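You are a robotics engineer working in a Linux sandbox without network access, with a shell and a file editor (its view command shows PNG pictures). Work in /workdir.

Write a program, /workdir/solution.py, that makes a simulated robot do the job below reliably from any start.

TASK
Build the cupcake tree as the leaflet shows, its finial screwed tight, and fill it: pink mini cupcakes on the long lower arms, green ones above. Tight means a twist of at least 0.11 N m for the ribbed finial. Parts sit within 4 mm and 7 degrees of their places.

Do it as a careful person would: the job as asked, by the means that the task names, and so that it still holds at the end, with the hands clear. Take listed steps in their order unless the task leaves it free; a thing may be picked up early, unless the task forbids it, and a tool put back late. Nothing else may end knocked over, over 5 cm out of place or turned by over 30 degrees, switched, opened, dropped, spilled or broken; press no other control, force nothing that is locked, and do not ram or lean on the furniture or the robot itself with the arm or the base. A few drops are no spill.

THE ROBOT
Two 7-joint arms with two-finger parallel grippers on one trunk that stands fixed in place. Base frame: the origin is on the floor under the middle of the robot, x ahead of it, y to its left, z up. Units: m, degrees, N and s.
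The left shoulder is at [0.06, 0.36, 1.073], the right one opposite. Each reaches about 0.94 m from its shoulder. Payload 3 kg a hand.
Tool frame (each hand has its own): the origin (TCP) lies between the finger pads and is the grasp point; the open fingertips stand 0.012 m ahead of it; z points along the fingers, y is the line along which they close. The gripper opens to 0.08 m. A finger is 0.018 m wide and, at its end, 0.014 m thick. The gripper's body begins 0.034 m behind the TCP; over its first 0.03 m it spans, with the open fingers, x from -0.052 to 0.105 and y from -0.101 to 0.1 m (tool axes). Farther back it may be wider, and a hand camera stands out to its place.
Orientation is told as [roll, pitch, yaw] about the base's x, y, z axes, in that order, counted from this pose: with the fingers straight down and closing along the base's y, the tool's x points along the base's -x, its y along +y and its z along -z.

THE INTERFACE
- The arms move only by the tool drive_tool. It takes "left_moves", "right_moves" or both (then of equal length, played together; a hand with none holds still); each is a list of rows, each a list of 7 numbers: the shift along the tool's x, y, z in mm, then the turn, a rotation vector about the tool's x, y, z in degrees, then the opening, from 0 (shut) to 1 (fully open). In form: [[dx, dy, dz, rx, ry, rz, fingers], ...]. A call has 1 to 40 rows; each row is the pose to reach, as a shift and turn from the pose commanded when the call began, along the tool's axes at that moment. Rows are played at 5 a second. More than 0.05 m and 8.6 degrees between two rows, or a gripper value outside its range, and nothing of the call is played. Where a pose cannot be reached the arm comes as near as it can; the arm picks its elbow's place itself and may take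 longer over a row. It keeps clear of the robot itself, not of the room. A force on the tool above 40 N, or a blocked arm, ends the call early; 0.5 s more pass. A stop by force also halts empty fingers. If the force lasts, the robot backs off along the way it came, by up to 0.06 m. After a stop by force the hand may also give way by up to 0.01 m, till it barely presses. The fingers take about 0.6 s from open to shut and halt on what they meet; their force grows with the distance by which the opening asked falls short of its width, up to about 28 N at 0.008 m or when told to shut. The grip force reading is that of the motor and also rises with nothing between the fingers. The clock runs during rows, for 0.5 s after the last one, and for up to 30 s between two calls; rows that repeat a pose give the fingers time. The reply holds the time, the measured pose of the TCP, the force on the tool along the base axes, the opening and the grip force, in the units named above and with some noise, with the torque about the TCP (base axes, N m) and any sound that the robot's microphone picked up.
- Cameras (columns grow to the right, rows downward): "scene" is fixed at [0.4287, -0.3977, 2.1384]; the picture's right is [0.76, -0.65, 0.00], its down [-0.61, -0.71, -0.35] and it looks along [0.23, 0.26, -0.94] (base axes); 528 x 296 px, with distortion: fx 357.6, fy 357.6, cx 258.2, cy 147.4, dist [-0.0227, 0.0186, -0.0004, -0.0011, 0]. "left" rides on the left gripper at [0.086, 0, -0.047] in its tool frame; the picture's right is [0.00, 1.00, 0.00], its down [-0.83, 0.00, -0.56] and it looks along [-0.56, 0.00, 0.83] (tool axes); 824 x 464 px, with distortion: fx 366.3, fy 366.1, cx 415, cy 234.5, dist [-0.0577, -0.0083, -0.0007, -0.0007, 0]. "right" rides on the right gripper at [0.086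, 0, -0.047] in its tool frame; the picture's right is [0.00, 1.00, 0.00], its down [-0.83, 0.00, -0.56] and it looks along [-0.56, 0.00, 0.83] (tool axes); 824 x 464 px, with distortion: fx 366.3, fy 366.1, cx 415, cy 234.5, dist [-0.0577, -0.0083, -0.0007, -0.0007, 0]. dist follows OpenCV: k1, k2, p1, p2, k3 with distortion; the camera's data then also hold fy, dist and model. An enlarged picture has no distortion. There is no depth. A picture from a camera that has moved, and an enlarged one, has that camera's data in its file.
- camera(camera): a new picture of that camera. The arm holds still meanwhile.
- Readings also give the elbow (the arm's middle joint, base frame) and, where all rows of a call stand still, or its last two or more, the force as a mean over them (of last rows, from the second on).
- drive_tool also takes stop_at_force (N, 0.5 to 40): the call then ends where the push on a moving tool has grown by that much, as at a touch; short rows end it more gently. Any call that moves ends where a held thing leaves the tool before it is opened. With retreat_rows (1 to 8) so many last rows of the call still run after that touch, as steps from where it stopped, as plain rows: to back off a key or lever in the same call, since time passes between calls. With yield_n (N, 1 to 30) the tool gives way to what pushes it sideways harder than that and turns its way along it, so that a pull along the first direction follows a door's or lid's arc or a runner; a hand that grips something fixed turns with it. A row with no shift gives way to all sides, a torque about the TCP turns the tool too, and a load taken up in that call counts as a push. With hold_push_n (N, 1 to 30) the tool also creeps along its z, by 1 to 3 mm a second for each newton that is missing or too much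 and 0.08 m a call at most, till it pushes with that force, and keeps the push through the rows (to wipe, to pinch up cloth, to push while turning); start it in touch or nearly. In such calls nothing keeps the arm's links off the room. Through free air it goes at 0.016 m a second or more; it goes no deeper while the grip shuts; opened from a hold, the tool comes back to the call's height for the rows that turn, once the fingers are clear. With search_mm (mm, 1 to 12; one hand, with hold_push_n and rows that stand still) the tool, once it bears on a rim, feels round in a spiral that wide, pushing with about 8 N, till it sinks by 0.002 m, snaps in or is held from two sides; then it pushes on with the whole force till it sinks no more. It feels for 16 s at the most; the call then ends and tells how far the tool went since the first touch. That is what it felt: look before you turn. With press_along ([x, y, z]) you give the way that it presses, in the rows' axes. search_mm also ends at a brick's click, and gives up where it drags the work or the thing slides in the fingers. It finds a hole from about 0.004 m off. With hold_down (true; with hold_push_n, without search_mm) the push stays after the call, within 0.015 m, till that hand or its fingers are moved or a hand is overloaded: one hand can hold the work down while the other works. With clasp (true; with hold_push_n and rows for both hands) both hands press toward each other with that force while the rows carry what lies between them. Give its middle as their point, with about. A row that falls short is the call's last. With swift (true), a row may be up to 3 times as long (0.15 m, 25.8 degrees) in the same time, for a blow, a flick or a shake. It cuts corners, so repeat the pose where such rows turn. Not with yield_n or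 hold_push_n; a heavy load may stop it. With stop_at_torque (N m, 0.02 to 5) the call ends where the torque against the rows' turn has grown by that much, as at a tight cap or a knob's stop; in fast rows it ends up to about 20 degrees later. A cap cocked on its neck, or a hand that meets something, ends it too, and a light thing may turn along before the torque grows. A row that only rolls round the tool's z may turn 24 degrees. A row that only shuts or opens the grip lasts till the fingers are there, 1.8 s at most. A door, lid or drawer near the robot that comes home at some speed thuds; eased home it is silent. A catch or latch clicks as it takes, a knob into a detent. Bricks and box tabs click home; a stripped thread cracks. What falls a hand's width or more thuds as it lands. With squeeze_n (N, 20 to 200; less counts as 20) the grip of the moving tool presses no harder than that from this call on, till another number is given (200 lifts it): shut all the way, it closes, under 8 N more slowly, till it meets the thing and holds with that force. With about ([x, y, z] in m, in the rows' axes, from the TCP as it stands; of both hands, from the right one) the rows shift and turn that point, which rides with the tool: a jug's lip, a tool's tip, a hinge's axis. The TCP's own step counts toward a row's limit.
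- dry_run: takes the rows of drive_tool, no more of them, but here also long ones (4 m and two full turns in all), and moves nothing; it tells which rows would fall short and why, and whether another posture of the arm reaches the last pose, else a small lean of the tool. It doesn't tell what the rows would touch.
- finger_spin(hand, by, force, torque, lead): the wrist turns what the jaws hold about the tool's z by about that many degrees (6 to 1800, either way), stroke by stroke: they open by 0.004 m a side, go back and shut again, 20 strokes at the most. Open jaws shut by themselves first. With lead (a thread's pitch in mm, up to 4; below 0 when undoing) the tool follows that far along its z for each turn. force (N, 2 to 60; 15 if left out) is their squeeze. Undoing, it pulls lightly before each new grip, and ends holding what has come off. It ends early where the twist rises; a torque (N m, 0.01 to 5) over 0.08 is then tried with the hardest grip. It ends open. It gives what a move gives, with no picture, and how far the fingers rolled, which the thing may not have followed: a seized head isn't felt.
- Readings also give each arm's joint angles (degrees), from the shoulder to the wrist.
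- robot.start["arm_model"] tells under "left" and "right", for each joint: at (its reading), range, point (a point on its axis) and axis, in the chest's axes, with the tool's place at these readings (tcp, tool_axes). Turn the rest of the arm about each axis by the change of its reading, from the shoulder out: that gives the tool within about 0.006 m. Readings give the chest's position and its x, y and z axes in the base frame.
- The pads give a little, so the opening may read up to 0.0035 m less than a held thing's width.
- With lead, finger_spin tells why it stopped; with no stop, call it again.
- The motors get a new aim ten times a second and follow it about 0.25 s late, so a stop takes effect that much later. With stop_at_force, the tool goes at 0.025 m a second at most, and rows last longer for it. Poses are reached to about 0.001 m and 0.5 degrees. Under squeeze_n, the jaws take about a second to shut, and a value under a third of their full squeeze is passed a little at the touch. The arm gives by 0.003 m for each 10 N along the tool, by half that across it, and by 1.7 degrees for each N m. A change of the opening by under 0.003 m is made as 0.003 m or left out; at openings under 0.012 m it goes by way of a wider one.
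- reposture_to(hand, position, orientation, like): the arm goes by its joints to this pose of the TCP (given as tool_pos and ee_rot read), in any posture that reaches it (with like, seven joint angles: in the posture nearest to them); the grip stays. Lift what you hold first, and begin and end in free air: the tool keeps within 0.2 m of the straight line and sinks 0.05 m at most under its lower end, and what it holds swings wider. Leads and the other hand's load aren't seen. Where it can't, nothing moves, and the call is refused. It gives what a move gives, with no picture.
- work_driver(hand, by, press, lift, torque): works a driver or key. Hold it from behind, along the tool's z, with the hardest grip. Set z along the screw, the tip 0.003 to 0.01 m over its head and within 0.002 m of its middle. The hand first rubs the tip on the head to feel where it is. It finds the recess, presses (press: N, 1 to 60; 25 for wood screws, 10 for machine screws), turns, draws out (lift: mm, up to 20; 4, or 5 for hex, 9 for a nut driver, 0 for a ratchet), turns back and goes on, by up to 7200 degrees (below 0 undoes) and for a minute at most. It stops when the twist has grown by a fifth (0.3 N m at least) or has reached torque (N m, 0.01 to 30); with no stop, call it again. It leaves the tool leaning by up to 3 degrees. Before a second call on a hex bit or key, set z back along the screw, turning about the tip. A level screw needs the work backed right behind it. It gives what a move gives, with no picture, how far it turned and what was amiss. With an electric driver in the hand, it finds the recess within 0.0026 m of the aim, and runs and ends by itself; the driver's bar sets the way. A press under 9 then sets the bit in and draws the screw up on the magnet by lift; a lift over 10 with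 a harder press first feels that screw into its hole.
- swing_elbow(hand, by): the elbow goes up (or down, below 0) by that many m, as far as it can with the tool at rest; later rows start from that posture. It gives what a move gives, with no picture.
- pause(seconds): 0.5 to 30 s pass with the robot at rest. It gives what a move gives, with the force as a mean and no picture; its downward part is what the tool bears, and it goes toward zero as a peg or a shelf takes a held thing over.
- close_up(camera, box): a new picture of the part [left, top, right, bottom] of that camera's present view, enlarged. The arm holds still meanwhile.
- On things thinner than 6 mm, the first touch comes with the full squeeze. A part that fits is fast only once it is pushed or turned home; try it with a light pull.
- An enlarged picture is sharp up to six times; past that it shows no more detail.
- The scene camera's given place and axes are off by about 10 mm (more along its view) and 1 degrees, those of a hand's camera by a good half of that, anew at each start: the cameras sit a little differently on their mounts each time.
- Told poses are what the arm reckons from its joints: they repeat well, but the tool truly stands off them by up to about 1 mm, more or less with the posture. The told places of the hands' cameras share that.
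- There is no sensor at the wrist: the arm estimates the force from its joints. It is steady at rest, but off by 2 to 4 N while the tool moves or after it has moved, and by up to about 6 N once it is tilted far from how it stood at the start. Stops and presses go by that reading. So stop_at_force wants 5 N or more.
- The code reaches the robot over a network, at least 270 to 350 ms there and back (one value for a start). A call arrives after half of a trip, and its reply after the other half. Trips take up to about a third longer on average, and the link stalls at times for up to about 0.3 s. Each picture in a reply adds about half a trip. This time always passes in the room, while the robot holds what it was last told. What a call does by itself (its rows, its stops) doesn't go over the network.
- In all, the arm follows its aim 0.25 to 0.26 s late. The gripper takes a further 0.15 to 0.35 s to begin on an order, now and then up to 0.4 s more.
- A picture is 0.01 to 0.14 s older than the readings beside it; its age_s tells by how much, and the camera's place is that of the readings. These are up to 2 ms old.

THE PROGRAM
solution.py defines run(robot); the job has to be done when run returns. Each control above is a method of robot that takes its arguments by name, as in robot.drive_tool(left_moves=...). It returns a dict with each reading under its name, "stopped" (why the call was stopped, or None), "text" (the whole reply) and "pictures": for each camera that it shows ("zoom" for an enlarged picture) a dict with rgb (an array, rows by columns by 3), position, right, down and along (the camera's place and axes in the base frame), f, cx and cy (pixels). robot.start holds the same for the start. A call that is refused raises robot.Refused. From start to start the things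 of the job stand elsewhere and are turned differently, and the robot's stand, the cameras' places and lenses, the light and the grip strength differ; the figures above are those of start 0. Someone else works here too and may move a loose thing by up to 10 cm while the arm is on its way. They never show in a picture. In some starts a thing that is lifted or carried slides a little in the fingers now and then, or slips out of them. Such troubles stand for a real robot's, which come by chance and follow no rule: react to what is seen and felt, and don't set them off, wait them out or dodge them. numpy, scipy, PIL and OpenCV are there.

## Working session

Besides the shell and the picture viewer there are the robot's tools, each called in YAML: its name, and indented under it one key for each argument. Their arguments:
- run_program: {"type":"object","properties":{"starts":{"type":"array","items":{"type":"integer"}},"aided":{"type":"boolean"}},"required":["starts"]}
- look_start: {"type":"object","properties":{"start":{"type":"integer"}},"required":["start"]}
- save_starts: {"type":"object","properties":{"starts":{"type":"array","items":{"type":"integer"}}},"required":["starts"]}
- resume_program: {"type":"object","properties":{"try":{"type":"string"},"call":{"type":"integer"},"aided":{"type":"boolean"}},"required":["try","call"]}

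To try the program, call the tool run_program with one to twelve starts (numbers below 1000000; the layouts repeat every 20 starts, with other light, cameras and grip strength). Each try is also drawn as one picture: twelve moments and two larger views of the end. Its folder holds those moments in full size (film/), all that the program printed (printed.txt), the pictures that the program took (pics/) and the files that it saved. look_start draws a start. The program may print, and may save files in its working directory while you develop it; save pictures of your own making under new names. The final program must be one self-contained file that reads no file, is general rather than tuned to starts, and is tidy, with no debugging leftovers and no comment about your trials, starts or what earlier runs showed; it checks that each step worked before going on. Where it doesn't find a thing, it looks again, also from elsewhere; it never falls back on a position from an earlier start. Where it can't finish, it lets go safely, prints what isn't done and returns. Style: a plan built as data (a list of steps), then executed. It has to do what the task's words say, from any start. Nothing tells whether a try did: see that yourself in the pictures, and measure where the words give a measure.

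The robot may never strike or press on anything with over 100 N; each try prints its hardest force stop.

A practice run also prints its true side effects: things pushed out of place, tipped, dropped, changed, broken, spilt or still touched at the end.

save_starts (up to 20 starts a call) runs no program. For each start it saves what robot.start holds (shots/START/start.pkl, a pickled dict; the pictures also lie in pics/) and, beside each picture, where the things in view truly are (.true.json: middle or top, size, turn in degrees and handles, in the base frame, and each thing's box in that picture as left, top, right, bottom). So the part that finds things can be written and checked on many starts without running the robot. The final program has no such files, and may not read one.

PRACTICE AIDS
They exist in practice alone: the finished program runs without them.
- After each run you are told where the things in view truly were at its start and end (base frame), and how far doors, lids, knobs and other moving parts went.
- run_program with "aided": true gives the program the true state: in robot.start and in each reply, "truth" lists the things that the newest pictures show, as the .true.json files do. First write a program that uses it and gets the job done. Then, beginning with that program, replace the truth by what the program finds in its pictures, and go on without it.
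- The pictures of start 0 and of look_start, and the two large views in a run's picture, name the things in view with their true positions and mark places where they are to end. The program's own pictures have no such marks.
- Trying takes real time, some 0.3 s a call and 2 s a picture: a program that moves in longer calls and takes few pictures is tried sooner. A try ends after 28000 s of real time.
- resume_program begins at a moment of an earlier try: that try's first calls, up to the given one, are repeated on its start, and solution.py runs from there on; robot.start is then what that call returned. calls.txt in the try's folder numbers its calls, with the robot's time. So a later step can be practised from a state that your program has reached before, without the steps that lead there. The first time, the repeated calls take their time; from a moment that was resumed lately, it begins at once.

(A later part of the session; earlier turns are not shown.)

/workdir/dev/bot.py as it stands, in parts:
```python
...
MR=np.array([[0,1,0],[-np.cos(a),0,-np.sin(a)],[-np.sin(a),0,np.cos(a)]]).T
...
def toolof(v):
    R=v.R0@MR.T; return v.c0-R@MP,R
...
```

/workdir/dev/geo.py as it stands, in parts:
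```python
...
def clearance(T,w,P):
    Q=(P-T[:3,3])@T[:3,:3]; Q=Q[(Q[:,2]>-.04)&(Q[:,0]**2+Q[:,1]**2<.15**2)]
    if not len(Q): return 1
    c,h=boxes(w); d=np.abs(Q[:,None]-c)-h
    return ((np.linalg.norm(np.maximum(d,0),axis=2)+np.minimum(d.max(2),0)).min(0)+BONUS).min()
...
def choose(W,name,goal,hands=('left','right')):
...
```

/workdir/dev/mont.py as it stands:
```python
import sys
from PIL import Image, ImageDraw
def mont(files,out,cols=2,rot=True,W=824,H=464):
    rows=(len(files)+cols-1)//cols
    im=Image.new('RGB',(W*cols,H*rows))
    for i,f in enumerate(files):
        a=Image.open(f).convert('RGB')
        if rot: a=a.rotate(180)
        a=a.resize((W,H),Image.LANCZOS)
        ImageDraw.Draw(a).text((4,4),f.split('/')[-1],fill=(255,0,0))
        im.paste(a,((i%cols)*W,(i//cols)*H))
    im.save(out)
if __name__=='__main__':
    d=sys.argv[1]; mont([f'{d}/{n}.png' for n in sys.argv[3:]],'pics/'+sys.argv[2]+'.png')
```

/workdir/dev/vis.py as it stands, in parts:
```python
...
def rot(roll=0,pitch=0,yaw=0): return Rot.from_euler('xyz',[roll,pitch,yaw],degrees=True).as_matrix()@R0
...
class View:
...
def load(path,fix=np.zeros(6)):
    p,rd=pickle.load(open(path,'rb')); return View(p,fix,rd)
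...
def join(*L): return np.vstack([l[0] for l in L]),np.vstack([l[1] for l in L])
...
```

View /workdir/pics/m1.png

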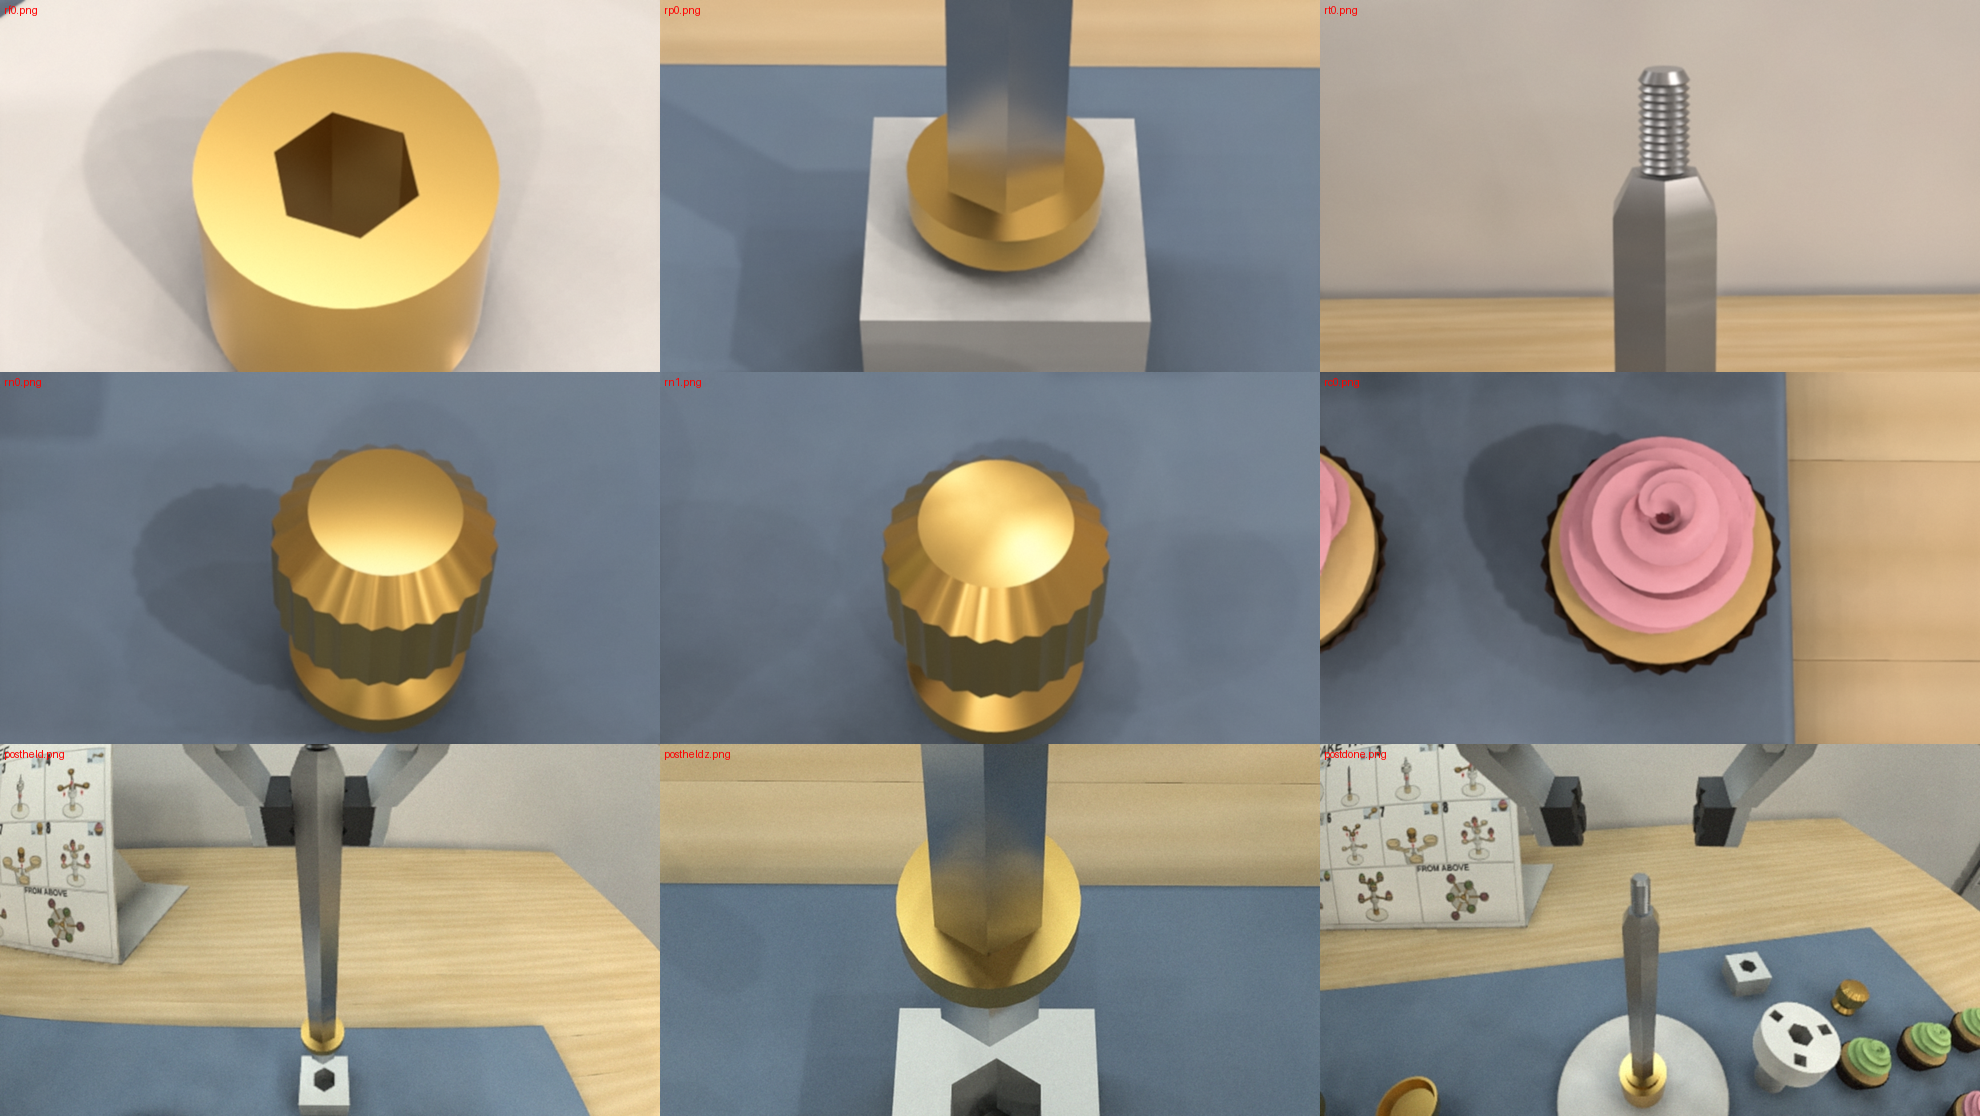

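```bash
cd /workdir/dev; python3 - <<'E'
from bot import *
import glob
for run in ['006_start1','006_start0','009_start1','011_start1']:
    for f in sorted(glob.glob(f'../runs/{run}/*.pkl'))[::2]:
        v=load(f); s=v.rd
        h=min(('left','right'),key=lambda h:abs(np.linalg.norm(v.c0-s[h+'_tool_pos'])-.098))
        R=rot(*s[h+'_ee_rot']); print(run,f.split('/')[-1],h,(R.T@(v.c0-s[h+'_tool_pos'])*1000).round(2),Rot.from_matrix(MR.T@R.T@v.R0).as_rotvec(degrees=True).round(2),s[h+'_tool_pos'],s[h+'_ee_rot'])
E
```

```text
006_start1 la0.pkl left [ 86.21  -1.34 -47.15] [0.04 0.14 0.08] [0.6848, 0.2138, 0.9099] [-0.1, -0.1, -0.5]
006_start1 la2.pkl left [ 84.98  -0.58 -47.85] [-0.06 -0.   -0.13] [0.71, 0.2411, 0.9078] [0.2, 0.1, -90.1]
006_start1 la4.pkl left [ 84.5   -0.64 -47.8 ] [-0.1  -0.15  0.23] [0.7111, 0.2417, 0.908] [-0.1, 0.0, -89.9]
006_start1 lf1.pkl left [ 85.75  -0.87 -47.55] [-0.   -0.1   0.01] [0.7635, -0.0302, 0.9281] [-0.1, -0.1, -29.9]
006_start1 lf3.pkl left [ 84.94  -1.41 -47.3 ] [ 0.04 -0.03  0.06] [0.7787, -0.0144, 0.9226] [0.5, -1.4, -67.3]
006_start1 rc0.pkl right [ 85.77  -0.4  -46.41] [ 0.06 -0.09  0.09] [0.6708, -0.4213, 0.896] [0.3, 19.7, 0.4]
006_start1 rc2.pkl right [ 85.41  -0.21 -47.48] [0.03 0.01 0.01] [0.6466, -0.4732, 0.8423] [-0.2, -35.0, 79.9]
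006_start1 rf1.pkl right [ 85.55  -0.34 -47.8 ] [-0.05 -0.09 -0.  ] [0.7699, -0.0405, 0.9086] [0.3, -0.2, -20.1]
006_start1 rfing.pkl right [ 85.33  -0.4  -48.1 ] [ 0.19  0.2  -0.17] [0.4998, -0.3501, 1.0503] [-0.3, -0.2, -0.1]
006_start1 rfw0.pkl right [ 85.87   0.56 -47.65] [-0.12 -0.22  0.16] [0.7698, -0.0592, 0.9077] [0.0, 0.3, 20.1]
006_start1 rfw2.pkl right [ 85.82   0.24 -47.08] [ 0.17 -0.21  0.13] [0.7394, -0.0601, 0.8759] [-0.2, -25.0, 10.2]
006_start1 rh1.pkl right [ 85.78   0.25 -47.15] [-0.09 -0.1   0.04] [0.6406, -0.1904, 0.8941] [0.0, 0.1, -0.1]
006_start1 rh3.pkl right [ 84.92  -0.11 -46.26] [ 0.23 -0.14  0.12] [0.6753, -0.1901, 0.9323] [0.3, 19.9, 0.4]
006_start1 rh5.pkl right [ 85.88   0.2  -46.85] [-0.08  0.02 -0.09] [0.6471, -0.1769, 0.9324] [0.0, 0.1, -60.4]
006_start1 rh7.pkl right [ 86.09   0.1  -47.74] [ 0.02 -0.06  0.24] [0.6526, -0.1872, 0.932] [0.0, 10.1, 120.0]
006_start1 rh9.pkl right [ 86.    -0.57 -47.6 ] [0.01 0.04 0.01] [0.6547, -0.2048, 0.9319] [0.1, 0.0, 89.7]
006_start1 rn1.pkl right [ 85.49   0.24 -47.8 ] [ 0.01 -0.21  0.19] [0.7922, -0.3282, 0.8876] [0.0, 0.2, 59.9]
006_start1 rp0.pkl right [ 86.03  -0.1  -47.74] [-0.14 -0.16  0.02] [0.7801, -0.2104, 0.9259] [-0.2, -9.8, 0.1]
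006_start1 rt0.pkl right [ 85.65  -0.02 -47.59] [ 0.15 -0.21 -0.08] [0.7587, -0.2096, 1.0186] [-0.1, -40.3, -0.2]
006_start0 la0.pkl left [ 84.38  -0.21 -47.85] [0.16 0.15 0.13] [0.6838, 0.2141, 0.908] [-0.2, 0.1, -0.3]
006_start0 la2.pkl left [ 86.37   0.6  -47.2 ] [-0.1  -0.06  0.07] [0.7106, 0.2404, 0.9082] [0.0, 0.2, -90.2]
006_start0 la4.pkl left [ 85.04   1.73 -47.75] [-0.08 -0.27  0.54] [0.7098, 0.2407, 0.9082] [-0.2, -0.3, -89.4]
006_start0 lf1.pkl left [ 85.12  -0.28 -48.  ] [ 0.12 -0.09  0.05] [0.7634, -0.0324, 0.9278] [0.0, -0.2, -30.0]
006_start0 lf3.pkl left [ 84.78   0.44 -47.94] [ 0.03 -0.09  0.05] [0.7779, -0.0137, 0.9219] [0.2, -1.7, -67.3]
006_start0 rc0.pkl right [ 85.71   0.04 -47.11] [ 0.1  -0.06  0.1 ] [0.6713, -0.4223, 0.8952] [0.1, 20.1, 0.5]
006_start0 rc2.pkl right [ 86.44   0.07 -47.19] [-0.03 -0.31  0.26] [0.6462, -0.4728, 0.8426] [-0.3, -35.1, 80.3]
006_start0 rf1.pkl right [ 85.76   0.1  -47.75] [ 0.02  0.08 -0.05] [0.7695, -0.0415, 0.9078] [0.1, -0.1, -20.3]
006_start0 rfing.pkl right [ 85.45  -0.43 -48.15] [ 0.22  0.19 -0.08] [0.5004, -0.3498, 1.0496] [-0.1, -0.3, -0.5]
006_start0 rfw0.pkl right [ 86.13   0.1  -47.1 ] [ 0.   -0.08  0.23] [0.7709, -0.059, 0.9088] [0.4, 0.2, 20.2]
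006_start0 rfw2.pkl right [ 85.96   0.05 -47.01] [ 0.17 -0.18  0.15] [0.7392, -0.0593, 0.8763] [-0.1, -25.4, 10.5]
006_start0 rh1.pkl right [ 85.9   0.3 -47.5] [ 0.01 -0.04  0.11] [0.6405, -0.1895, 0.8939] [0.0, 0.0, 0.0]
006_start0 rh3.pkl right [ 85.95  -0.18 -47.05] [ 0.06 -0.09  0.13] [0.6749, -0.1892, 0.9304] [-0.2, 19.9, -0.1]
006_start0 rh5.pkl right [ 85.68  -0.34 -47.25] [ 0.06 -0.02 -0.12] [0.6475, -0.177, 0.9324] [-0.1, 0.1, -60.4]
006_start0 rh7.pkl right [ 85.37  -0.25 -47.8 ] [-0.01 -0.01  0.13] [0.6535, -0.1876, 0.932] [0.0, 10.0, 120.0]
006_start0 rh9.pkl right [ 85.86   0.08 -47.35] [0.01 0.1  0.01] [0.6556, -0.2057, 0.9316] [0.1, -0.3, 89.6]
006_start0 rn1.pkl right [ 84.79   0.16 -47.54] [0.17 0.07 0.1 ] [0.792, -0.3293, 0.8877] [-0.1, -0.3, 60.1]
006_start0 rp0.pkl right [ 86.15   0.3  -46.94] [-0.05 -0.07  0.12] [0.7809, -0.2104, 0.9258] [-0.4, -9.3, 0.2]
006_start0 rt0.pkl right [ 85.33  -0.15 -47.55] [ 0.13 -0.1   0.02] [0.7579, -0.2096, 1.0177] [0.5, -40.4, -0.4]
009_start1 armheld.pkl left [ 85.42   1.18 -47.65] [-0.03 -0.06  0.1 ] [0.6994, 0.323, 0.8303] [-0.2, -0.1, 179.9]
009_start1 armpre.pkl left [ 85.67   0.47 -47.6 ] [0.08 0.08 0.16] [0.7004, 0.3222, 0.7938] [0.2, 0.2, 179.8]
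009_start1 hubheld.pkl right [ 85.64   0.49 -47.7 ] [-0.07 -0.04  0.11] [0.6541, -0.1891, 0.8782] [0.0, -0.2, -70.2]
009_start1 hubover.pkl right [ 85.69   0.25 -47.5 ] [-0.02 -0.16  0.13] [0.7522, -0.0728, 1.0756] [-0.1, 0.0, -20.2]
009_start1 pegw.pkl right [ 85.61  -0.1  -47.67] [ 0.09 -0.1  -0.01] [0.5813, -0.0655, 1.0412] [0.0, -50.1, 59.9]
011_start1 cheld40.pkl right [ 85.62  -0.1  -47.65] [ 0.04 -0.08  0.01] [0.73, -0.4217, 0.8229] [0.0, -0.1, 0.0]
011_start1 cheld44.pkl right [ 85.62   0.25 -47.85] [ 0.02 -0.15  0.09] [0.6549, -0.4218, 0.8228] [0.0, -0.1, 0.1]
011_start1 cpre40.pkl right [ 85.62   0.   -47.55] [ 0.02 -0.08  0.01] [0.7302, -0.4217, 0.773] [0.0, -0.1, 0.0]
011_start1 cpre44.pkl right [ 85.42  -0.1  -47.65] [ 0.01 -0.08 -0.01] [0.6549, -0.4214, 0.773] [0.0, -0.1, 0.0]
011_start1 hand1.pkl right [ 86.05   0.27 -47.26] [-0.05 -0.3   0.05] [0.5496, -0.1648, 1.2139] [-0.3, -64.7, 90.3]
011_start1 hand3.pkl right [ 85.7    0.16 -47.31] [ 0.06 -0.16 -0.04] [0.5498, -0.165, 1.2137] [0.0, -64.8, 89.9]
011_start1 sheldz.pkl left [ 86.27  -0.7  -48.3 ] [-0.03 -0.16  0.02] [0.6681, 0.2694, 0.8328] [0.3, 0.2, 0.1]
011_start1 sside.pkl right [ 86.3    0.07 -47.33] [ 0.06 -0.21  0.07] [0.6687, 0.0772, 1.0008] [0.2, -55.1, 90.0]
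```

```bash
cd /workdir/dev; python3 - <<'E'
from bot import *
for i in range(0,20):
    s=pickle.load(open(f'../shots/{i}/start.pkl','rb')); o=[]
    for h in('left','right'):
        v=View(s['pictures'][h]); p,R=toolof(v); o+=[(p-s[h+'_tool_pos'])*1000,Rot.from_matrix(R@rot(*s[h+'_ee_rot']).T).as_rotvec(degrees=True)]
    print(i,*o)
s=pickle.load(open(f'../shots/1/start.pkl','rb')); print(s['left_tool_pos'],s['pictures']['left'])
E
```

```text
0 [ 0.5  -0.66  0.02] [-0.02  0.02 -0.13] [ 0.08 -0.36  0.09] [ 0.01  0.04 -0.11]
1 [-0.59 -0.87 -0.18] [-0.06 -0.01 -0.05] [0.08 0.15 0.07] [-0.06  0.02 -0.1 ]
2 [ 0.52  0.06 -0.14] [ 0.03  0.09 -0.04] [-0.56  0.19 -0.  ] [0.04 0.07 0.04]
3 [0.65 0.61 0.18] [ 0.1  -0.06  0.02] [0.02 0.18 0.13] [ 0.07 -0.02  0.01]
4 [-0.31 -0.69 -0.02] [-0.    0.01  0.08] [-0.25  0.16  0.09] [-0.01  0.04  0.08]
5 [-0.68  0.7  -0.05] [-0.01  0.1   0.04] [ 0.46 -0.05  0.14] [0.03 0.04 0.02]
6 [ 0.45 -0.65 -0.2 ] [-0.03  0.06  0.02] [-0.01  0.2  -0.11] [-0.05  0.01 -0.04]
7 [-0.57 -0.79  0.36] [ 0.   -0.04  0.  ] [ 0.3   0.08 -0.08] [-0.03 -0.08  0.01]
8 [ 0.74  0.52 -0.  ] [ 0.08 -0.03 -0.03] [ 0.13 -0.24  0.06] [ 0.08 -0.04  0.03]
9 [-0.42 -0.94  0.25] [ 0.  -0.1 -0. ] [-0.16 -0.05  0.07] [-0.06 -0.05  0.01]
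10 [0.77 0.5  0.05] [-0.03  0.03  0.02] [-0.33  0.13  0.05] [-0.05  0.04  0.01]
11 [-0.   -0.54 -0.22] [-0.03 -0.02  0.06] [-0.27 -0.06  0.17] [ 0.04 -0.02 -0.03]
12 [-0.59  0.26  0.12] [ 0.05 -0.01  0.02] [0.05 0.03 0.18] [ 0.06 -0.06  0.05]
13 [ 0.85 -0.31  0.39] [ 0.02 -0.06  0.05] [-0.53  0.35  0.02] [-0.04 -0.08  0.09]
14 [ 0.52  0.55 -0.17] [ 0.08 -0.02 -0.01] [-0.32  0.   -0.13] [ 0.07  0.02 -0.  ]
15 [ 0.18  1.12 -0.13] [0.08 0.02 0.14] [-0.11  0.01 -0.01] [0.11 0.01 0.18]
16 [ 0.5  -0.38  0.11] [-0.04 -0.11  0.06] [-0.26 -0.23  0.07] [-0.08 -0.05 -0.04]
17 [ 0.37  0.12 -0.16] [ 0.05  0.04 -0.08] [-0.26  0.01 -0.21] [ 0.02  0.07 -0.07]
18 [-0.07 -0.6  -0.13] [ 0.18 -0.02 -0.06] [0.14 0.24 0.16] [ 0.14 -0.04 -0.12]
19 [ 0.59  1.07 -0.01] [0.06 0.01 0.05] [ 0.14 -0.04  0.1 ] [0.07 0.07 0.04]
[0.6426, 0.0999, 1.1005] {'position': array([0.56, 0.1 , 1.15]), 'right': array([ 0.,  1., -0.]), 'down': array([ 0.83, -0.  ,  0.56]), 'along': array([ 0.56, -0.  , -0.83]), 'f': 366.3, 'cx': 415.0, 'cy': 234.5, 'fy': 366.1, 'dist': array([-0.06, -0.01, -0.  , -0.  ,  0.  ]), 'model': 'radial', 'age_s': 0.127, 'rgb': array([[[140, 127, 106],
        [141, 128, 109],
        [140, 127, 109],
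        ...,
        [ 92,  80,  65],
        [ 94,  82,  66],
        [ 93,  81,  65]],

       [[142, 129, 109],
        [142, 129, 110],
        [137, 124, 105],
        ...,
        [ 90,  78,  62],
        [ 94,  82,  67],
        [ 92,  80,  65]],

       [[144, 130, 110],
        [142, 127, 108],
        [138, 124, 104],
        ...,
        [ 92,  78,  62],
        [ 93,  81,  64],
        [ 91,  80,  62]],

       ...,

       [[161, 153, 144],
        [161, 155, 144],
        [160, 153, 142],
        ...,
        [137, 132, 120],
        [136, 132, 119],
        [136, 131, 119]],

       [[161, 155, 143],
        [161, 155, 143],
        [160, 153, 142],
        ...,
        [139, 133, 122],
        [141, 135, 123],
        [139, 132, 121]],

       [[160, 152, 140],
        [162, 156, 142],
        [161, 154, 142],
        ...,
        [137, 132, 121],
        [139, 133, 121],
        [143, 135, 123]]], shape=(464, 824, 3), dtype=uint8)}
```

```bash
mkdir -p /workdir/src; cd /workdir/src; cat > a_shapes.py <<'E'
"""Builds the cupcake tree, screws its finial tight and fills it with cupcakes.

Parts are found by fitting their edges and colours to the pictures of the hand cameras, which are
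calibrated first. Hands, grips and routes are chosen for reach and clearance. PLAN lists the steps.

Poses are 4x4 matrices in the base frame. A hand's frame has its origin at the TCP, z from the
fingers up to the wrist, y along the jaws' travel and the camera on the side of -x.
"""
from dataclasses import dataclass
from typing import NamedTuple

import cv2
import numpy as np
from numpy.linalg import inv, norm
from scipy.optimize import least_squares
from scipy.spatial import ConvexHull, cKDTree
from scipy.spatial.transform import Rotation

MM, DEGREE = 0.001, np.pi / 180
UP = np.array([0.0, 0.0, 1.0])


class Trouble(Exception):
    """Something did not turn out as planned."""


# ---------------------------------------------------------------- poses

def frame(x=0.0, y=0.0, z=0.0, yaw=0.0, pitch=0.0):
    c, s, cp, sp = (f(a * DEGREE) for a in (yaw, pitch) for f in (np.cos, np.sin))
    return np.array([[c * cp, -s, c * sp, x], [s * cp, c, s * sp, y], [-sp, 0, cp, z], [0, 0, 0, 1]])


def motion(steps):
    """The poses for rows of a shift and a rotation vector."""
    steps = np.asarray(steps, float)
    poses = np.zeros(steps.shape[:-1] + (4, 4))
    poses[..., :3, :3] = Rotation.from_rotvec(steps[..., 3:]).as_matrix()
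    poses[..., :3, 3], poses[..., 3, 3] = steps[..., :3], 1
    return poses


def step_of(pose):
    return np.r_[pose[:3, 3], Rotation.from_matrix(pose[:3, :3]).as_rotvec()]


def spread(x, y, z, roll, pitch, yaw):
    """How far a pose may be off, from mm and degrees."""
    return np.array([x * MM, y * MM, z * MM, roll * DEGREE, pitch * DEGREE, yaw * DEGREE])


def turned(pose, vectors):
    return vectors @ np.swapaxes(pose[..., :3, :3], -1, -2)


def carried(pose, points):
    return turned(pose, points) + pose[..., None, :3, 3] if np.ndim(points) > 1 else (pose @ [*points, 1])[..., :3]


def raised(pose, height):
    return frame(z=height) @ pose


def heading(pose):
    return np.arctan2(-pose[0, 1], pose[1, 1]) / DEGREE


def upright(pose, point=(0, 0, 0)):
    """The pose stood up straight about a point of it."""
    return frame(*carried(pose, point), yaw=heading(pose)) @ frame(*-np.array(point))


def wrapped(angle, period=360):
    return (angle + period / 2) % period - period / 2


def unit(vectors):
    return vectors / (norm(vectors, axis=-1, keepdims=True) + 1e-12)


# ---------------------------------------------------------------- the kit (shapes are given in mm)

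# An edge point is a row: place, tangent, the normals of its two faces, and when it shows.
NEVER, OUTLINE, VALLEY, RIDGE = range(4)


def ring(radius, z, count=12, x=0, phase=0):
    angles = phase * DEGREE + np.linspace(0, 2 * np.pi, count, endpoint=False)
    return np.c_[x + radius * np.cos(angles), radius * np.sin(angles), np.full(count, z)]


def hexagon(width, z):
    return ring(width / np.sqrt(3), z, 6, phase=30)


def edge_rows(places, tangents, normal, other_normal, shows):
    columns = np.broadcast_arrays(places * MM, unit(tangents), unit(normal), unit(other_normal))
    return np.c_[np.hstack(columns), np.full(len(places), shows)]


def lathe(*profile, x=0):
    """The rings of a round body from its profile of (radius, height, shows), from the top down."""
    rows = []
    for (r0, z0, _), (r, z, shows), (r1, z1, _) in zip(profile, profile[1:], profile[2:]):
        out = ring(1, 0, int(np.clip(3 * r, 16, 72)))
        rows.append(edge_rows(r * out + (x, 0, z), np.cross(UP, out), (z0 - z) * out + (r - r0) * UP,
                              (z - z1) * out + (r1 - r) * UP, shows))
    return np.vstack(rows)


def line(start, end, normal, other_normal, shows, spacing):
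    shares = np.linspace(0.15, 0.85, max(3, int(norm(end - start) / spacing)))[:, None]
    return edge_rows(start + shares * (end - start), end - start, normal, other_normal, shows)


def solid(corners, shows, spacing):
    """The edges of the convex body with these corners."""
    hull = ConvexHull(corners)
    normals = hull.equations[:, :3]
    return np.vstack([line(*hull.points[np.delete(hull.simplices[i], k)], normals[i], normals[j], shows, spacing)
                      for i, neighbours in enumerate(hull.neighbors) for k, j in enumerate(neighbours)
                      if i < j and normals[i] @ normals[j] < 0.999])


def block(xs, ys, zs):
    return np.array([(x, y, z) for x in xs for y in ys for z in zs], float)


def hole(corners):
    return np.vstack([line(a, b, UP, UP, RIDGE, 1.6) for a, b in zip(corners, np.roll(corners, 1, axis=0))])


def grips(point, yaws, pitches):
    return [frame(*np.array(point) * MM, yaw, pitch) for pitch in pitches for yaw in yaws]


@dataclass(eq=False)
class Kind:
    name: str
    edges: np.ndarray
    colours: list       # (colour, whether it is there, points); the first is the one to look for
    mark: tuple         # the point that cameras aim at
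    size: float         # the radius of a close-up
    symmetry: float     # the turn after which it fits its seat again
    grips: list         # the hand's poses in the part's frame
    opening: float      # the jaws' width before gripping
    width: float        # and while they hold it
    rest: float = 0.0   # the origin's height over the mat, in the kit
    sunk: float = 0.0   # its lowest point that shows when it stands
    draw: float = 0.01  # the lift that frees it
    soft: bool = False

    def __post_init__(self):
        self.mark = np.array(self.mark) * MM
        self.colours = [(colour, there, np.vstack(points) * MM) for colour, there, *points in self.colours]
        _, chosen = np.unique(np.round(self.edges[:, :3] / 0.007), axis=0, return_index=True)
        self.hull = self.edges[chosen, :3]


AXIS = (0, 0, NEVER)
POCKET_RADIUS, HUB_HEIGHT, CUP_FLOOR = 21, 80, 11.2

FOOT = Kind(
    "foot",
    np.vstack([lathe((0, 40, NEVER), (19, 40, RIDGE), (19, 10, NEVER), (75, 9, OUTLINE), (75, 0, NEVER), AXIS),
               hole(hexagon(16.6, 40))]),
    [("brass", True, ring(14, 40)), ("pale", True, ring(48, 10, 24), ring(68, 10, 24)),
     ("pale", False, ring(86, 5, 24))],
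    mark=(0, 0, 40), size=0.03, symmetry=60, grips=grips((0, 0, 30), range(0, 360, 10), (0, -8, -14)),
    opening=0.06, width=0.037, draw=0.005)

POST = Kind(
    "post",
    np.vstack([solid(np.vstack([hexagon(16, 34), hexagon(16, 185), hexagon(10, 192)]), RIDGE, 5),
               solid(np.vstack([hexagon(16, 0), hexagon(16, 20)]), OUTLINE, 2),
               lathe((0, 34, NEVER), (14, 34, RIDGE), (14, 28, OUTLINE), (0, 28, NEVER)),
               lathe((0, 208, NEVER), (3, 208, OUTLINE), (4, 206.5, OUTLINE), (4, 192, NEVER))]),
    [("brass", True, ring(12, 33)), ("brass", False, ring(22, 30)), ("pale", True, ring(18, 25)),
     ("brass", False, block([0], [0], range(50, 150, 10)))],
    mark=(0, 0, 30), size=0.03, symmetry=60, grips=grips((0, 0, 182), range(30, 390, 60), (0, -8, -15)),
    opening=0.036, width=0.016, rest=0.004, sunk=0.028, draw=0.025)

POCKETS = [frame(yaw=yaw) @ frame(x=POCKET_RADIUS) for yaw in (0, 120, 240)]
HUB = Kind(
    "hub",
    np.vstack([lathe((0, 80, NEVER), (29, 80, RIDGE), (29, 54, NEVER), (13, 40, NEVER), (13, 0, NEVER), AXIS),
               hole(hexagon(16.6, 80))]
              + [hole(carried(pocket, ring(8.4 / np.sqrt(2), 80, 4, phase=45))) for pocket in POCKETS]),
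    [("pale", True, ring(14, 80), ring(27, 80)), ("pale", False, ring(38, 80, 24))],
    mark=(0, 0, 80), size=0.036, symmetry=120, grips=grips((0, 0, 79), range(0, 360, 5), (0,)),
    opening=0.074, width=0.0565, draw=0.02)


def arm_kind(name, length, hold, leans):
    """An arm: its origin is where the peg meets the bar, and the cup lies along x."""
    edges = np.vstack([
        lathe((0, CUP_FLOOR, NEVER), (17.5, CUP_FLOOR, VALLEY), (21.5, 20.3, RIDGE), (23.6, 20.3, RIDGE),
              (19.5, 8, NEVER), (0, 8, NEVER), x=length),
        solid(block((-3.8, length - 22), (-3.8, 3.8), (0, 7.8)), OUTLINE, 2),
        solid(block((-3.8, 3.8), (-3.8, 3.8), (-23.8, 0)), OUTLINE, 2)])
    along = range(0, length - 25, 4)
    colours = [("brass", True, ring(8, 15, x=length), ring(19, 19, x=length)),
               ("brass", False, ring(31, 20, x=length, phase=15)), ("brass", True, block(along, [0], [7])),
               ("brass", False, block(along[:3], (-11, 11), [6])), ("brass", False, block((-13, -17, -21), [0], [6]))]
    ways = grips(hold, [0], leans) + grips(hold, [180], [-lean for lean in leans])
    return Kind(name, edges, colours, mark=(length, 0, 20.3), size=0.035, symmetry=360, grips=ways,
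                opening=0.018, width=0.0072, rest=0.03, draw=0.024)


LONG_ARM = arm_kind("long arm", 90, (48, 0, 12.5), (0, 5))
SHORT_ARM = arm_kind("short arm", 50, (13.5, 0, 14.5), (0, -10))

FINIAL = Kind(
    "finial",
    lathe((0, 36.5, NEVER), (10, 36.5, RIDGE), (14.6, 30.5, RIDGE), (14.6, 16, OUTLINE), (9, 12, NEVER),
          (9, 8, NEVER), (13, 4.3, OUTLINE), (13, 0, OUTLINE), AXIS),
    [("brass", True, ring(5, 36), ring(11, 30), ring(9, 16)), ("brass", False, ring(24, 24))],
    mark=(0, 0, 22), size=0.026, symmetry=15, grips=grips((0, 0, 27), range(0, 360, 15), (0,)),
    opening=0.046, width=0.028)


def cupcake_kind(colour):
    edges = lathe((0, 49, NEVER), (4, 49, NEVER), (14, 39, NEVER), (18, 23.5, NEVER), (21, 23.5, RIDGE),
                  (22.2, 22.3, OUTLINE), (16, 0, OUTLINE), AXIS)
    colours = [(colour, True, ring(5, 42), ring(13, 31)), (colour, False, ring(26, 30))]
    return Kind(colour + " cupcake", edges, colours, mark=(0, 0, 24), size=0.032, symmetry=5,
                grips=grips((0, 0, 24.5), range(0, 360, 5), (0, 8, -8, 15)), opening=0.056, width=0.041, soft=True)


PINK, GREEN = cupcake_kind("pink"), cupcake_kind("green")


class Step(NamedTuple):
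    """Parts of one kind go onto the parts that an earlier step has placed."""
    name: str
    kind: Kind
    base: str           # the earlier step
    seats: list         # the parts' poses in the frame of each base
    depth: float        # the way down from the first touch to the seat
    slide: float = 0.0  # the last of that way, which the part slides down by itself
    screw: bool = False


POCKET_SEATS = [frame(yaw=yaw) @ frame(POCKET_RADIUS * MM, 0, HUB_HEIGHT * MM) for yaw in (0, 120, 240)]
PLAN = [
    Step("foot", FOOT, None, [frame()], depth=0.002),
    Step("post", POST, "foot", [frame(z=0.012)], depth=0.028),
    Step("lower hub", HUB, "post", [frame(z=0.034)], depth=0.174, slide=0.067),
    Step("long arms", LONG_ARM, "lower hub", POCKET_SEATS, depth=0.024),
    Step("upper hub", HUB, "lower hub", [frame(z=HUB_HEIGHT * MM, yaw=60)], depth=0.094),
    Step("short arms", SHORT_ARM, "upper hub", POCKET_SEATS, depth=0.024),
    Step("finial", FINIAL, "upper hub", [frame(z=HUB_HEIGHT * MM)], depth=0.014, screw=True),
    Step("pink cupcakes", PINK, "long arms", [frame(0.09, 0, CUP_FLOOR * MM)], depth=0.01),
    Step("green cupcakes", GREEN, "short arms", [frame(0.05, 0, CUP_FLOOR * MM)], depth=0.01),
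]
KIT = {FOOT: 1, HUB: 2, PINK: 3, GREEN: 3, LONG_ARM: 3, SHORT_ARM: 3, POST: 1, FINIAL: 1}
THREAD_PITCH_MM, FINIAL_TORQUE = 1.25, 0.18


@dataclass(eq=False)
class Part:
    kind: Kind
    pose: np.ndarray
    seat: tuple = None   # (the step's name, the seat's number) once it is on the tree
    seen_by: str = None  # the hand that measured it last

    @property
    def mark(self):
        return carried(self.pose, self.kind.mark)


E
cat > b_vision.py <<'E'
# ---------------------------------------------------------------- pictures

# Colours as (log red/green, log blue/green), counted from white.
MAT_TINT = np.array([-0.15, 0.16])
PALETTE = [("mat", *MAT_TINT), ("pale", 0.0, 0.0), ("pale", 0.07, -0.12), ("pink", 0.38, 0.11),
           ("green", -0.2, -0.46), ("wood", 0.19, -0.39), ("paper", 0.32, -0.17), ("brass", 0.22, -0.62),
           ("brass", 0.05, -0.55), ("brass", 0.0, -0.33), ("brass", 0.4, -1.0)]


def tints(image):
    logs = np.log(image + 2)
    return logs[..., [0, 2]] - logs[..., [1]]


def white_of(picture):
    """The camera's colour cast, from the mat as the bluest thing in view."""
    tint = tints(cv2.blur(picture["rgb"].astype(np.float32), (7, 7))).reshape(-1, 2)
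    blueness = tint[:, 1] - tint[:, 0]
    return np.median(tint[blueness > np.quantile(blueness, 0.97) - 0.1], axis=0) - MAT_TINT


def told_pose(picture):
    pose = np.eye(4)
    pose[:3, :3] = Rotation.from_matrix(np.c_[picture["right"], picture["down"], picture["along"]]).as_matrix()
    pose[:3, 3] = picture["position"]
    return pose


class Lens:
    def __init__(self, picture, pose):
        self.pose = pose
        self.size = np.array(picture["rgb"].shape[1::-1])
        self.focal = np.array([picture["f"], picture.get("fy") or picture["f"]])
        self.middle = np.array([picture["cx"], picture["cy"]])
        self.dist = np.zeros(5) if picture.get("dist") is None else np.array(picture["dist"], float)

    def project(self, points):
        local = (points - self.pose[:3, 3]) @ self.pose[:3, :3]
        x, y = np.moveaxis(local[..., :2] / np.maximum(local[..., 2:], 0.005), -1, 0)
        k1, k2, p1, p2, k3 = self.dist
        r2 = np.minimum(x * x + y * y, 2.5)
        gain = 1 + r2 * (k1 + r2 * (k2 + r2 * k3)) + 2 * (p1 * y + p2 * x)
        return np.stack([x * gain + p2 * r2, y * gain + p1 * r2], -1) * self.focal + self.middle

    def on_plane(self, pixels, heights):
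        flat = (np.asarray(pixels, float) - self.middle) / self.focal
        flat = cv2.undistortPoints(flat[:, None], np.eye(3), self.dist)[:, 0]
        rays = turned(self.pose, np.c_[flat, np.ones(len(flat))])
        return self.pose[:3, 3] + rays * ((heights - self.pose[2, 3]) / np.minimum(rays[:, 2], -0.05))[:, None]

    def inside(self, pixels, border=3):
        return ((pixels > border) & (pixels < self.size - 1 - border)).all(-1)

    def scale(self, point):
        """Pixels to the metre at that point."""
        return self.focal[0] / max(0.02, (point - self.pose[:3, 3]) @ self.pose[:3, 2])


class Fit(NamedTuple):
    pose: np.ndarray
    edges: float    # the share of the edge points in view that lie on an edge of the picture
    colours: float  # how well the colours agree, from 0 to 1

    @property
    def good(self):
        return self.edges > 0.4 and self.colours > 0.45


class View(Lens):
    """A picture in which parts are searched for and measured."""

    def __init__(self, picture, fix, white):
        super().__init__(picture, told_pose(picture) @ fix)
        self.random = np.random.default_rng(0)
        self.image = cv2.GaussianBlur(picture["rgb"].astype(np.float32), (0, 0), 1.0)
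        nearest = cKDTree([entry[1:] for entry in PALETTE]).query(tints(self.image) - white)[1]
        names = np.array([entry[0] for entry in PALETTE])
        self.masks = {name: (names == name)[nearest] for name in names}
        dx, dy = (cv2.Sobel(self.image, -1, *order) / 8 for order in ((1, 0), (0, 1)))
        tensor = np.dstack([(dx * dx).sum(2), (dx * dy).sum(2), (dy * dy).sum(2)])
        self.tensor = tensor / (tensor[..., [0]] + tensor[..., [2]] + 16)

    def at(self, image, pixels):
        columns, rows = np.moveaxis(np.clip(np.round(pixels), 0, self.size - 1).astype(int), -1, 0)
        return image[rows, columns]

    def colour_score(self, kind, poses):
        score = 1.0
        for colour, there, points in kind.colours:
            pixels = self.project(carried(poses, points))
            agree = np.where(self.inside(pixels), self.at(self.masks[colour], pixels) == there, 0.5)
            score = score * (0.03 + 0.97 * agree.mean(-1))
        return score ** (1 / len(kind.colours))

    def showing(self, edges, pose):
        """The edge points that the camera can see."""
        sight = carried(inv(pose), self.pose[:3, 3]) - edges[:, :3]
        one, other = ((sight * edges[:, k:k + 3]).sum(1) > 0 for k in (6, 9))
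        return edges[np.choose(edges[:, 12].astype(int), [one & ~one, one ^ other, one & other, one | other])]

    def trace(self, edges, poses):
        """Where the edge points fall in the picture, and the directions across them."""
        pixels = self.project(carried(poses, edges[:, :3]))
        along = unit(self.project(carried(poses, edges[:, :3] + 1e-4 * edges[:, 3:6])) - pixels)
        return pixels, along[..., ::-1] * (-1, 1)

    def edge_score(self, edges, poses, blur):
        pixels, across = self.trace(edges, poses)
        xx, xy, yy = np.moveaxis(self.at(cv2.GaussianBlur(self.tensor, (0, 0), blur), pixels), -1, 0)
        x, y = np.moveaxis(across, -1, 0)
        strength = (xx - yy) * (x * x - y * y) + 4 * xy * x * y
        return (np.sqrt(np.maximum(strength, 0)) * self.inside(pixels)).mean(-1)

    def nearest_edges(self, pixels, across, reach):
        """The strongest edge within reach across each point, and whether there is one."""
        offsets = np.arange(-reach - 2, reach + 3)
        lines = pixels[:, None] + across[:, None] * offsets[:, None]
        profile = np.mean([cv2.remap(self.image, (lines + side * across[:, None, ::-1] * (-1, 1)).astype(np.float32),
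                                     None, cv2.INTER_LINEAR, borderMode=cv2.BORDER_REPLICATE)
                           for side in (-3, -1.5, 0, 1.5, 3)], axis=0)
        slope = norm(profile[:, 2:] - profile[:, :-2], axis=2) / 2
        before, here, after = slope[:, :-2], slope[:, 1:-1], slope[:, 2:]
        offsets = offsets[2:-2]
        merit = here * (here >= before) * (here >= after) * np.exp(-2 * (offsets / reach) ** 2)
        best = np.arange(len(pixels)), merit.argmax(1)
        finer = 0.5 * (before - after)[best] / np.minimum((before + after - 2 * here)[best], -1e-6)
        found = (merit[best] > 0) & (here[best] > 1.2) & self.inside(pixels)
        return pixels + across * (offsets[best[1]] + np.clip(finer, -1, 1))[:, None], found

    def locate(self, kind, guess, span, pivot=None, edges=None):
        """Fits a part that lies within span of the guess, as counted in the pivot's frame."""
        pivot = guess @ frame(*kind.mark) if pivot is None else pivot
        edges = kind.edges[kind.edges[:, 2] >= kind.sunk - 1e-6] if edges is None else edges

        def posed(shares):
            return pivot @ motion(shares * span) @ inv(pivot) @ guess

        coarse = self.showing(edges, guess)
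        coarse = coarse[self.inside(self.project(carried(guess, coarse[:, :3])), -20)]
        if len(coarse) < 20:
            return Fit(guess, 0.0, 0.0)
        coarse = coarse[self.random.permutation(len(coarse))[:120]]
        blur = 0.16 * span[:3].max() * self.scale(carried(guess, kind.mark))
        trials = self.random.uniform(-1, 1, (1500, 6)) * self.random.uniform(0.2, 1.2, (1500, 1))
        for level in range(6):
            poses = posed(trials)
            scores = self.edge_score(coarse, poses, max(1.0, blur * 0.6 ** level))
            scores *= (0.3 + self.colour_score(kind, poses)) * (1 - 0.02 * (trials ** 2).sum(1))
            best = trials[np.argsort(-scores)[:40]]
            trials = np.r_[best, np.repeat(best, 15, axis=0) + self.random.normal(0, 0.22 * 0.6 ** level, (600, 6))]

        shares = best[0]
        for reach in (7, 4, 3):
            visible = self.showing(edges, posed(shares))
            pixels, across = self.trace(visible, posed(shares))
            targets, found = self.nearest_edges(pixels, across, reach)

            def misfit(trial):
                return ((self.project(carried(posed(trial), visible[:, :3])) - targets) * across).sum(1)

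            def cost(trial):
                errors = misfit(trial)[found] / (reach / 4)
                return np.r_[np.sign(errors) * np.sqrt(np.log1p(errors ** 2)), 3 * trial]

            shares = least_squares(cost, shares, max_nfev=20).x
        tolerance = max(1.0, 0.25 * MM * self.scale(carried(guess, kind.mark)))
        on_edge = (found & (abs(misfit(shares)) < tolerance)).sum() / max(30, self.inside(pixels).sum())
        return Fit(posed(shares), on_edge, self.colour_score(kind, posed(shares)))

    def search(self, kind, count, floor, floor_span, known=()):
        """Fits of up to count parts that stand on the mat where no known part is seen, the best first."""
        colour, _, points = kind.colours[0]
        free = self.masks[colour].astype(np.uint8)
        for part in known:
            outline = np.clip(self.project(carried(part.pose, part.kind.hull)), -2000, 2000).astype(np.int32)
            cv2.fillConvexPoly(free, cv2.convexHull(outline), 0)
        pixels = np.argwhere(free)[:, ::-1]
        if not len(pixels):
            return []
        number, key = 40000, points[0]
        heights = floor + kind.rest + key[2] + self.random.uniform(-floor_span, floor_span, number)
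        steps = np.zeros((number, 6))
        steps[:, :3] = self.on_plane(pixels[self.random.integers(len(pixels), size=number)], heights)
        steps[:, 5] = self.random.uniform(-np.pi, np.pi, number)
        poses = motion(steps) @ frame(*-key)
        scores = self.colour_score(kind, poses)
        span = spread(7, 7, 1 + min(25, floor_span / MM), 0.5, 0.5, 12 if kind.symmetry == 360 else kind.symmetry / 2)
        fits = []
        while scores.max() > 0.55 and len(fits) < count + 3:
            guess = poses[scores.argmax()]
            fits.append(self.locate(kind, guess, span))
            for pose in (guess, fits[-1].pose):
                scores[norm(self.project(carried(poses, kind.mark)) - self.project(carried(pose, kind.mark)), axis=1)
                       < 0.8 * kind.size * self.scale(carried(pose, kind.mark))] = 0
        return sorted((fit for fit in fits if fit.good), key=lambda fit: -fit.edges * fit.colours)[:count]


E
cat > /workdir/dev/lib.py <<'E'
import sys,glob,pickle,time
def source(parts='abcdef'):
    return ''.join(open(f).read() for f in sorted(glob.glob('/workdir/src/?_*.py')) if f.split('/')[-1][0] in parts)
exec(compile(source('abcdef'),'solution','exec'))
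np.set_printoptions(precision=2,suppress=True,linewidth=170)
def overlay(v,kind,pose,im=None,edges=None):
    im=np.clip(v.image,0,255).astype(np.uint8).copy() if im is None else im
    e=kind.edges[kind.edges[:,2]>=kind.sunk-1e-6] if edges is None else edges
    e=v.showing(e,pose); px,ac=v.trace(e,pose); t,ok=v.nearest_edges(px,ac,3)
    tol=max(1.0,0.25*MM*v.scale(carried(pose,kind.mark)))
    for p,q,o in zip(px,t,ok):
        if abs(p).max()<2000: cv2.circle(im,(int(p[0]*16),int(p[1]*16)),18,(0,255,0) if o and norm(p-q)<tol else (255,0,0),-1,cv2.LINE_AA,4)
    return im
E
cat > /workdir/dev/t1.py <<'E'
from lib import *
for i in map(int,sys.argv[1:]):
    s=pickle.load(open(f'../shots/{i}/start.pkl','rb'))
    for h in('left','right'):
        p=s['pictures'][h]; t=time.time(); v=View(p,np.eye(4),white_of(p)); known=[]; im=None
        f=v.search(FOOT,1,0.78,0.15); print(i,h,'floor',[(x.pose[:3,3].round(3).tolist(),round(x.edges,2),round(x.colours,2)) for x in f])
        floor=f[0].pose[2,3] if f else 0.75
        for k,n in KIT.items():
            fits=v.search(k,n,floor,0.008,known)
            print('   ',k.name,[(*(x.pose[:3,3]*1000).round().astype(int).tolist(),round(heading(x.pose)),float(round(x.edges,2)),float(round(x.colours,2))) for x in fits])
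            for x in fits: known.append(Part(k,x.pose)); im=overlay(v,k,x.pose,im)
        print(time.time()-t); cv2.imwrite(f'../pics/s{i}{h}.png',im[...,::-1])
E
cd /workdir/dev; python3 t1.py 0 5; cd ..; python3 dev/mont.py pics m1 s0left s0right s5left s5right
```

```text
0 left floor [([0.779, -0.036, 0.749], np.float64(0.88), np.float64(0.97))]
    foot [(773, -33, 755, -145, 0.78, 0.99)]
    hub [(649, -179, 743, 31, 0.99, 0.85), (737, -179, 741, -89, 0.98, 0.69)]
    pink cupcake [(649, -332, 745, 33, 0.82, 0.72), (653, -270, 735, 66, 0.49, 0.84)]
    green cupcake [(721, -326, 748, 163, 0.71, 0.92), (718, -393, 753, -78, 0.87, 0.59)]
    long arm [(643, 114, 775, 0, 0.73, 1.0), (643, 221, 774, 0, 0.62, 0.98), (744, 138, 770, -120, 0.67, 0.81)]
    short arm [(646, 169, 772, 0, 0.73, 1.0), (647, 277, 769, 0, 0.69, 0.98), (686, 324, 771, 7, 0.56, 0.97)]
    post [(844, -194, 747, 94, 0.62, 0.75)]
    finial [(783, -282, 753, 44, 0.48, 0.86)]
7.458457708358765
0 right floor [([0.808, -0.048, 0.739], np.float64(0.87), np.float64(0.86))]
    foot [(802, -51, 744, 12, 0.82, 0.86)]
    hub [(657, -193, 749, 30, 0.98, 0.8), (754, -192, 741, -90, 0.92, 0.75)]
    pink cupcake [(679, -359, 728, 48, 0.57, 1.0), (656, -350, 750, -137, 0.56, 1.0), (669, -435, 741, 80, 0.52, 0.92)]
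    green cupcake [(736, -429, 744, -133, 0.71, 0.96), (758, -279, 733, 102, 0.57, 0.71), (757, -359, 734, -108, 0.46, 0.66)]
    long arm [(667, 221, 769, 2, 0.74, 0.87), (701, 27, 778, 58, 0.58, 0.9), (691, 284, 766, 40, 0.66, 0.78)]
    short arm [(656, 264, 779, 1, 0.69, 0.81), (667, 168, 768, 3, 0.57, 0.94), (908, 308, 777, -86, 0.46, 0.56)]
    post []
    finial [(820, -316, 732, -157, 0.72, 0.83)]
7.788719892501831
5 left floor [([0.803, -0.049, 0.741], np.float64(0.96), np.float64(0.98))]
    foot [(803, -49, 740, -22, 0.95, 0.97)]
    hub [(749, -189, 743, -90, 0.99, 0.82), (660, -189, 743, 150, 0.98, 0.82)]
    pink cupcake [(663, -350, 739, 113, 0.85, 0.76), (663, -274, 738, -3, 0.42, 0.84)]
    green cupcake [(741, -353, 737, 154, 0.85, 0.92), (732, -409, 751, 134, 0.95, 0.61), (738, -270, 745, -76, 0.53, 0.96)]
    long arm [(655, 218, 777, 0, 0.79, 1.0), (664, 107, 767, 1, 0.75, 1.0), (657, 326, 775, 1, 0.6, 0.95)]
    short arm [(660, 163, 770, 1, 0.68, 1.0), (655, 273, 775, -1, 0.66, 0.98), (659, 54, 772, 1, 0.62, 0.95)]
    post [(857, -203, 751, -87, 0.73, 0.81)]
    finial [(816, -321, 733, -151, 0.74, 0.93)]
7.7454657554626465
5 right floor [([0.792, -0.045, 0.753], np.float64(0.91), np.float64(0.82))]
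    foot [(794, -42, 751, 121, 0.9, 0.82)]
    hub [(649, -190, 756, 150, 1.0, 0.63)]
    pink cupcake [(655, -344, 746, 134, 0.63, 1.0), (650, -420, 756, 60, 0.54, 1.0), (664, -263, 743, -95, 0.47, 1.0)]
    green cupcake [(726, -420, 753, -12, 0.7, 1.0), (731, -268, 747, -33, 0.66, 0.96), (742, -344, 748, 59, 0.43, 0.89)]
    long arm [(963, -165, 794, -98, 0.49, 0.76), (899, -417, 789, -58, 0.42, 0.7), (866, -545, 775, 102, 0.4, 0.68)]
    short arm [(1054, -368, 781, 129, 0.41, 0.62)]
    post [(860, -203, 750, 153, 0.7, 0.85)]
    finial [(806, -305, 745, -133, 0.69, 0.96)]
7.764023542404175
```

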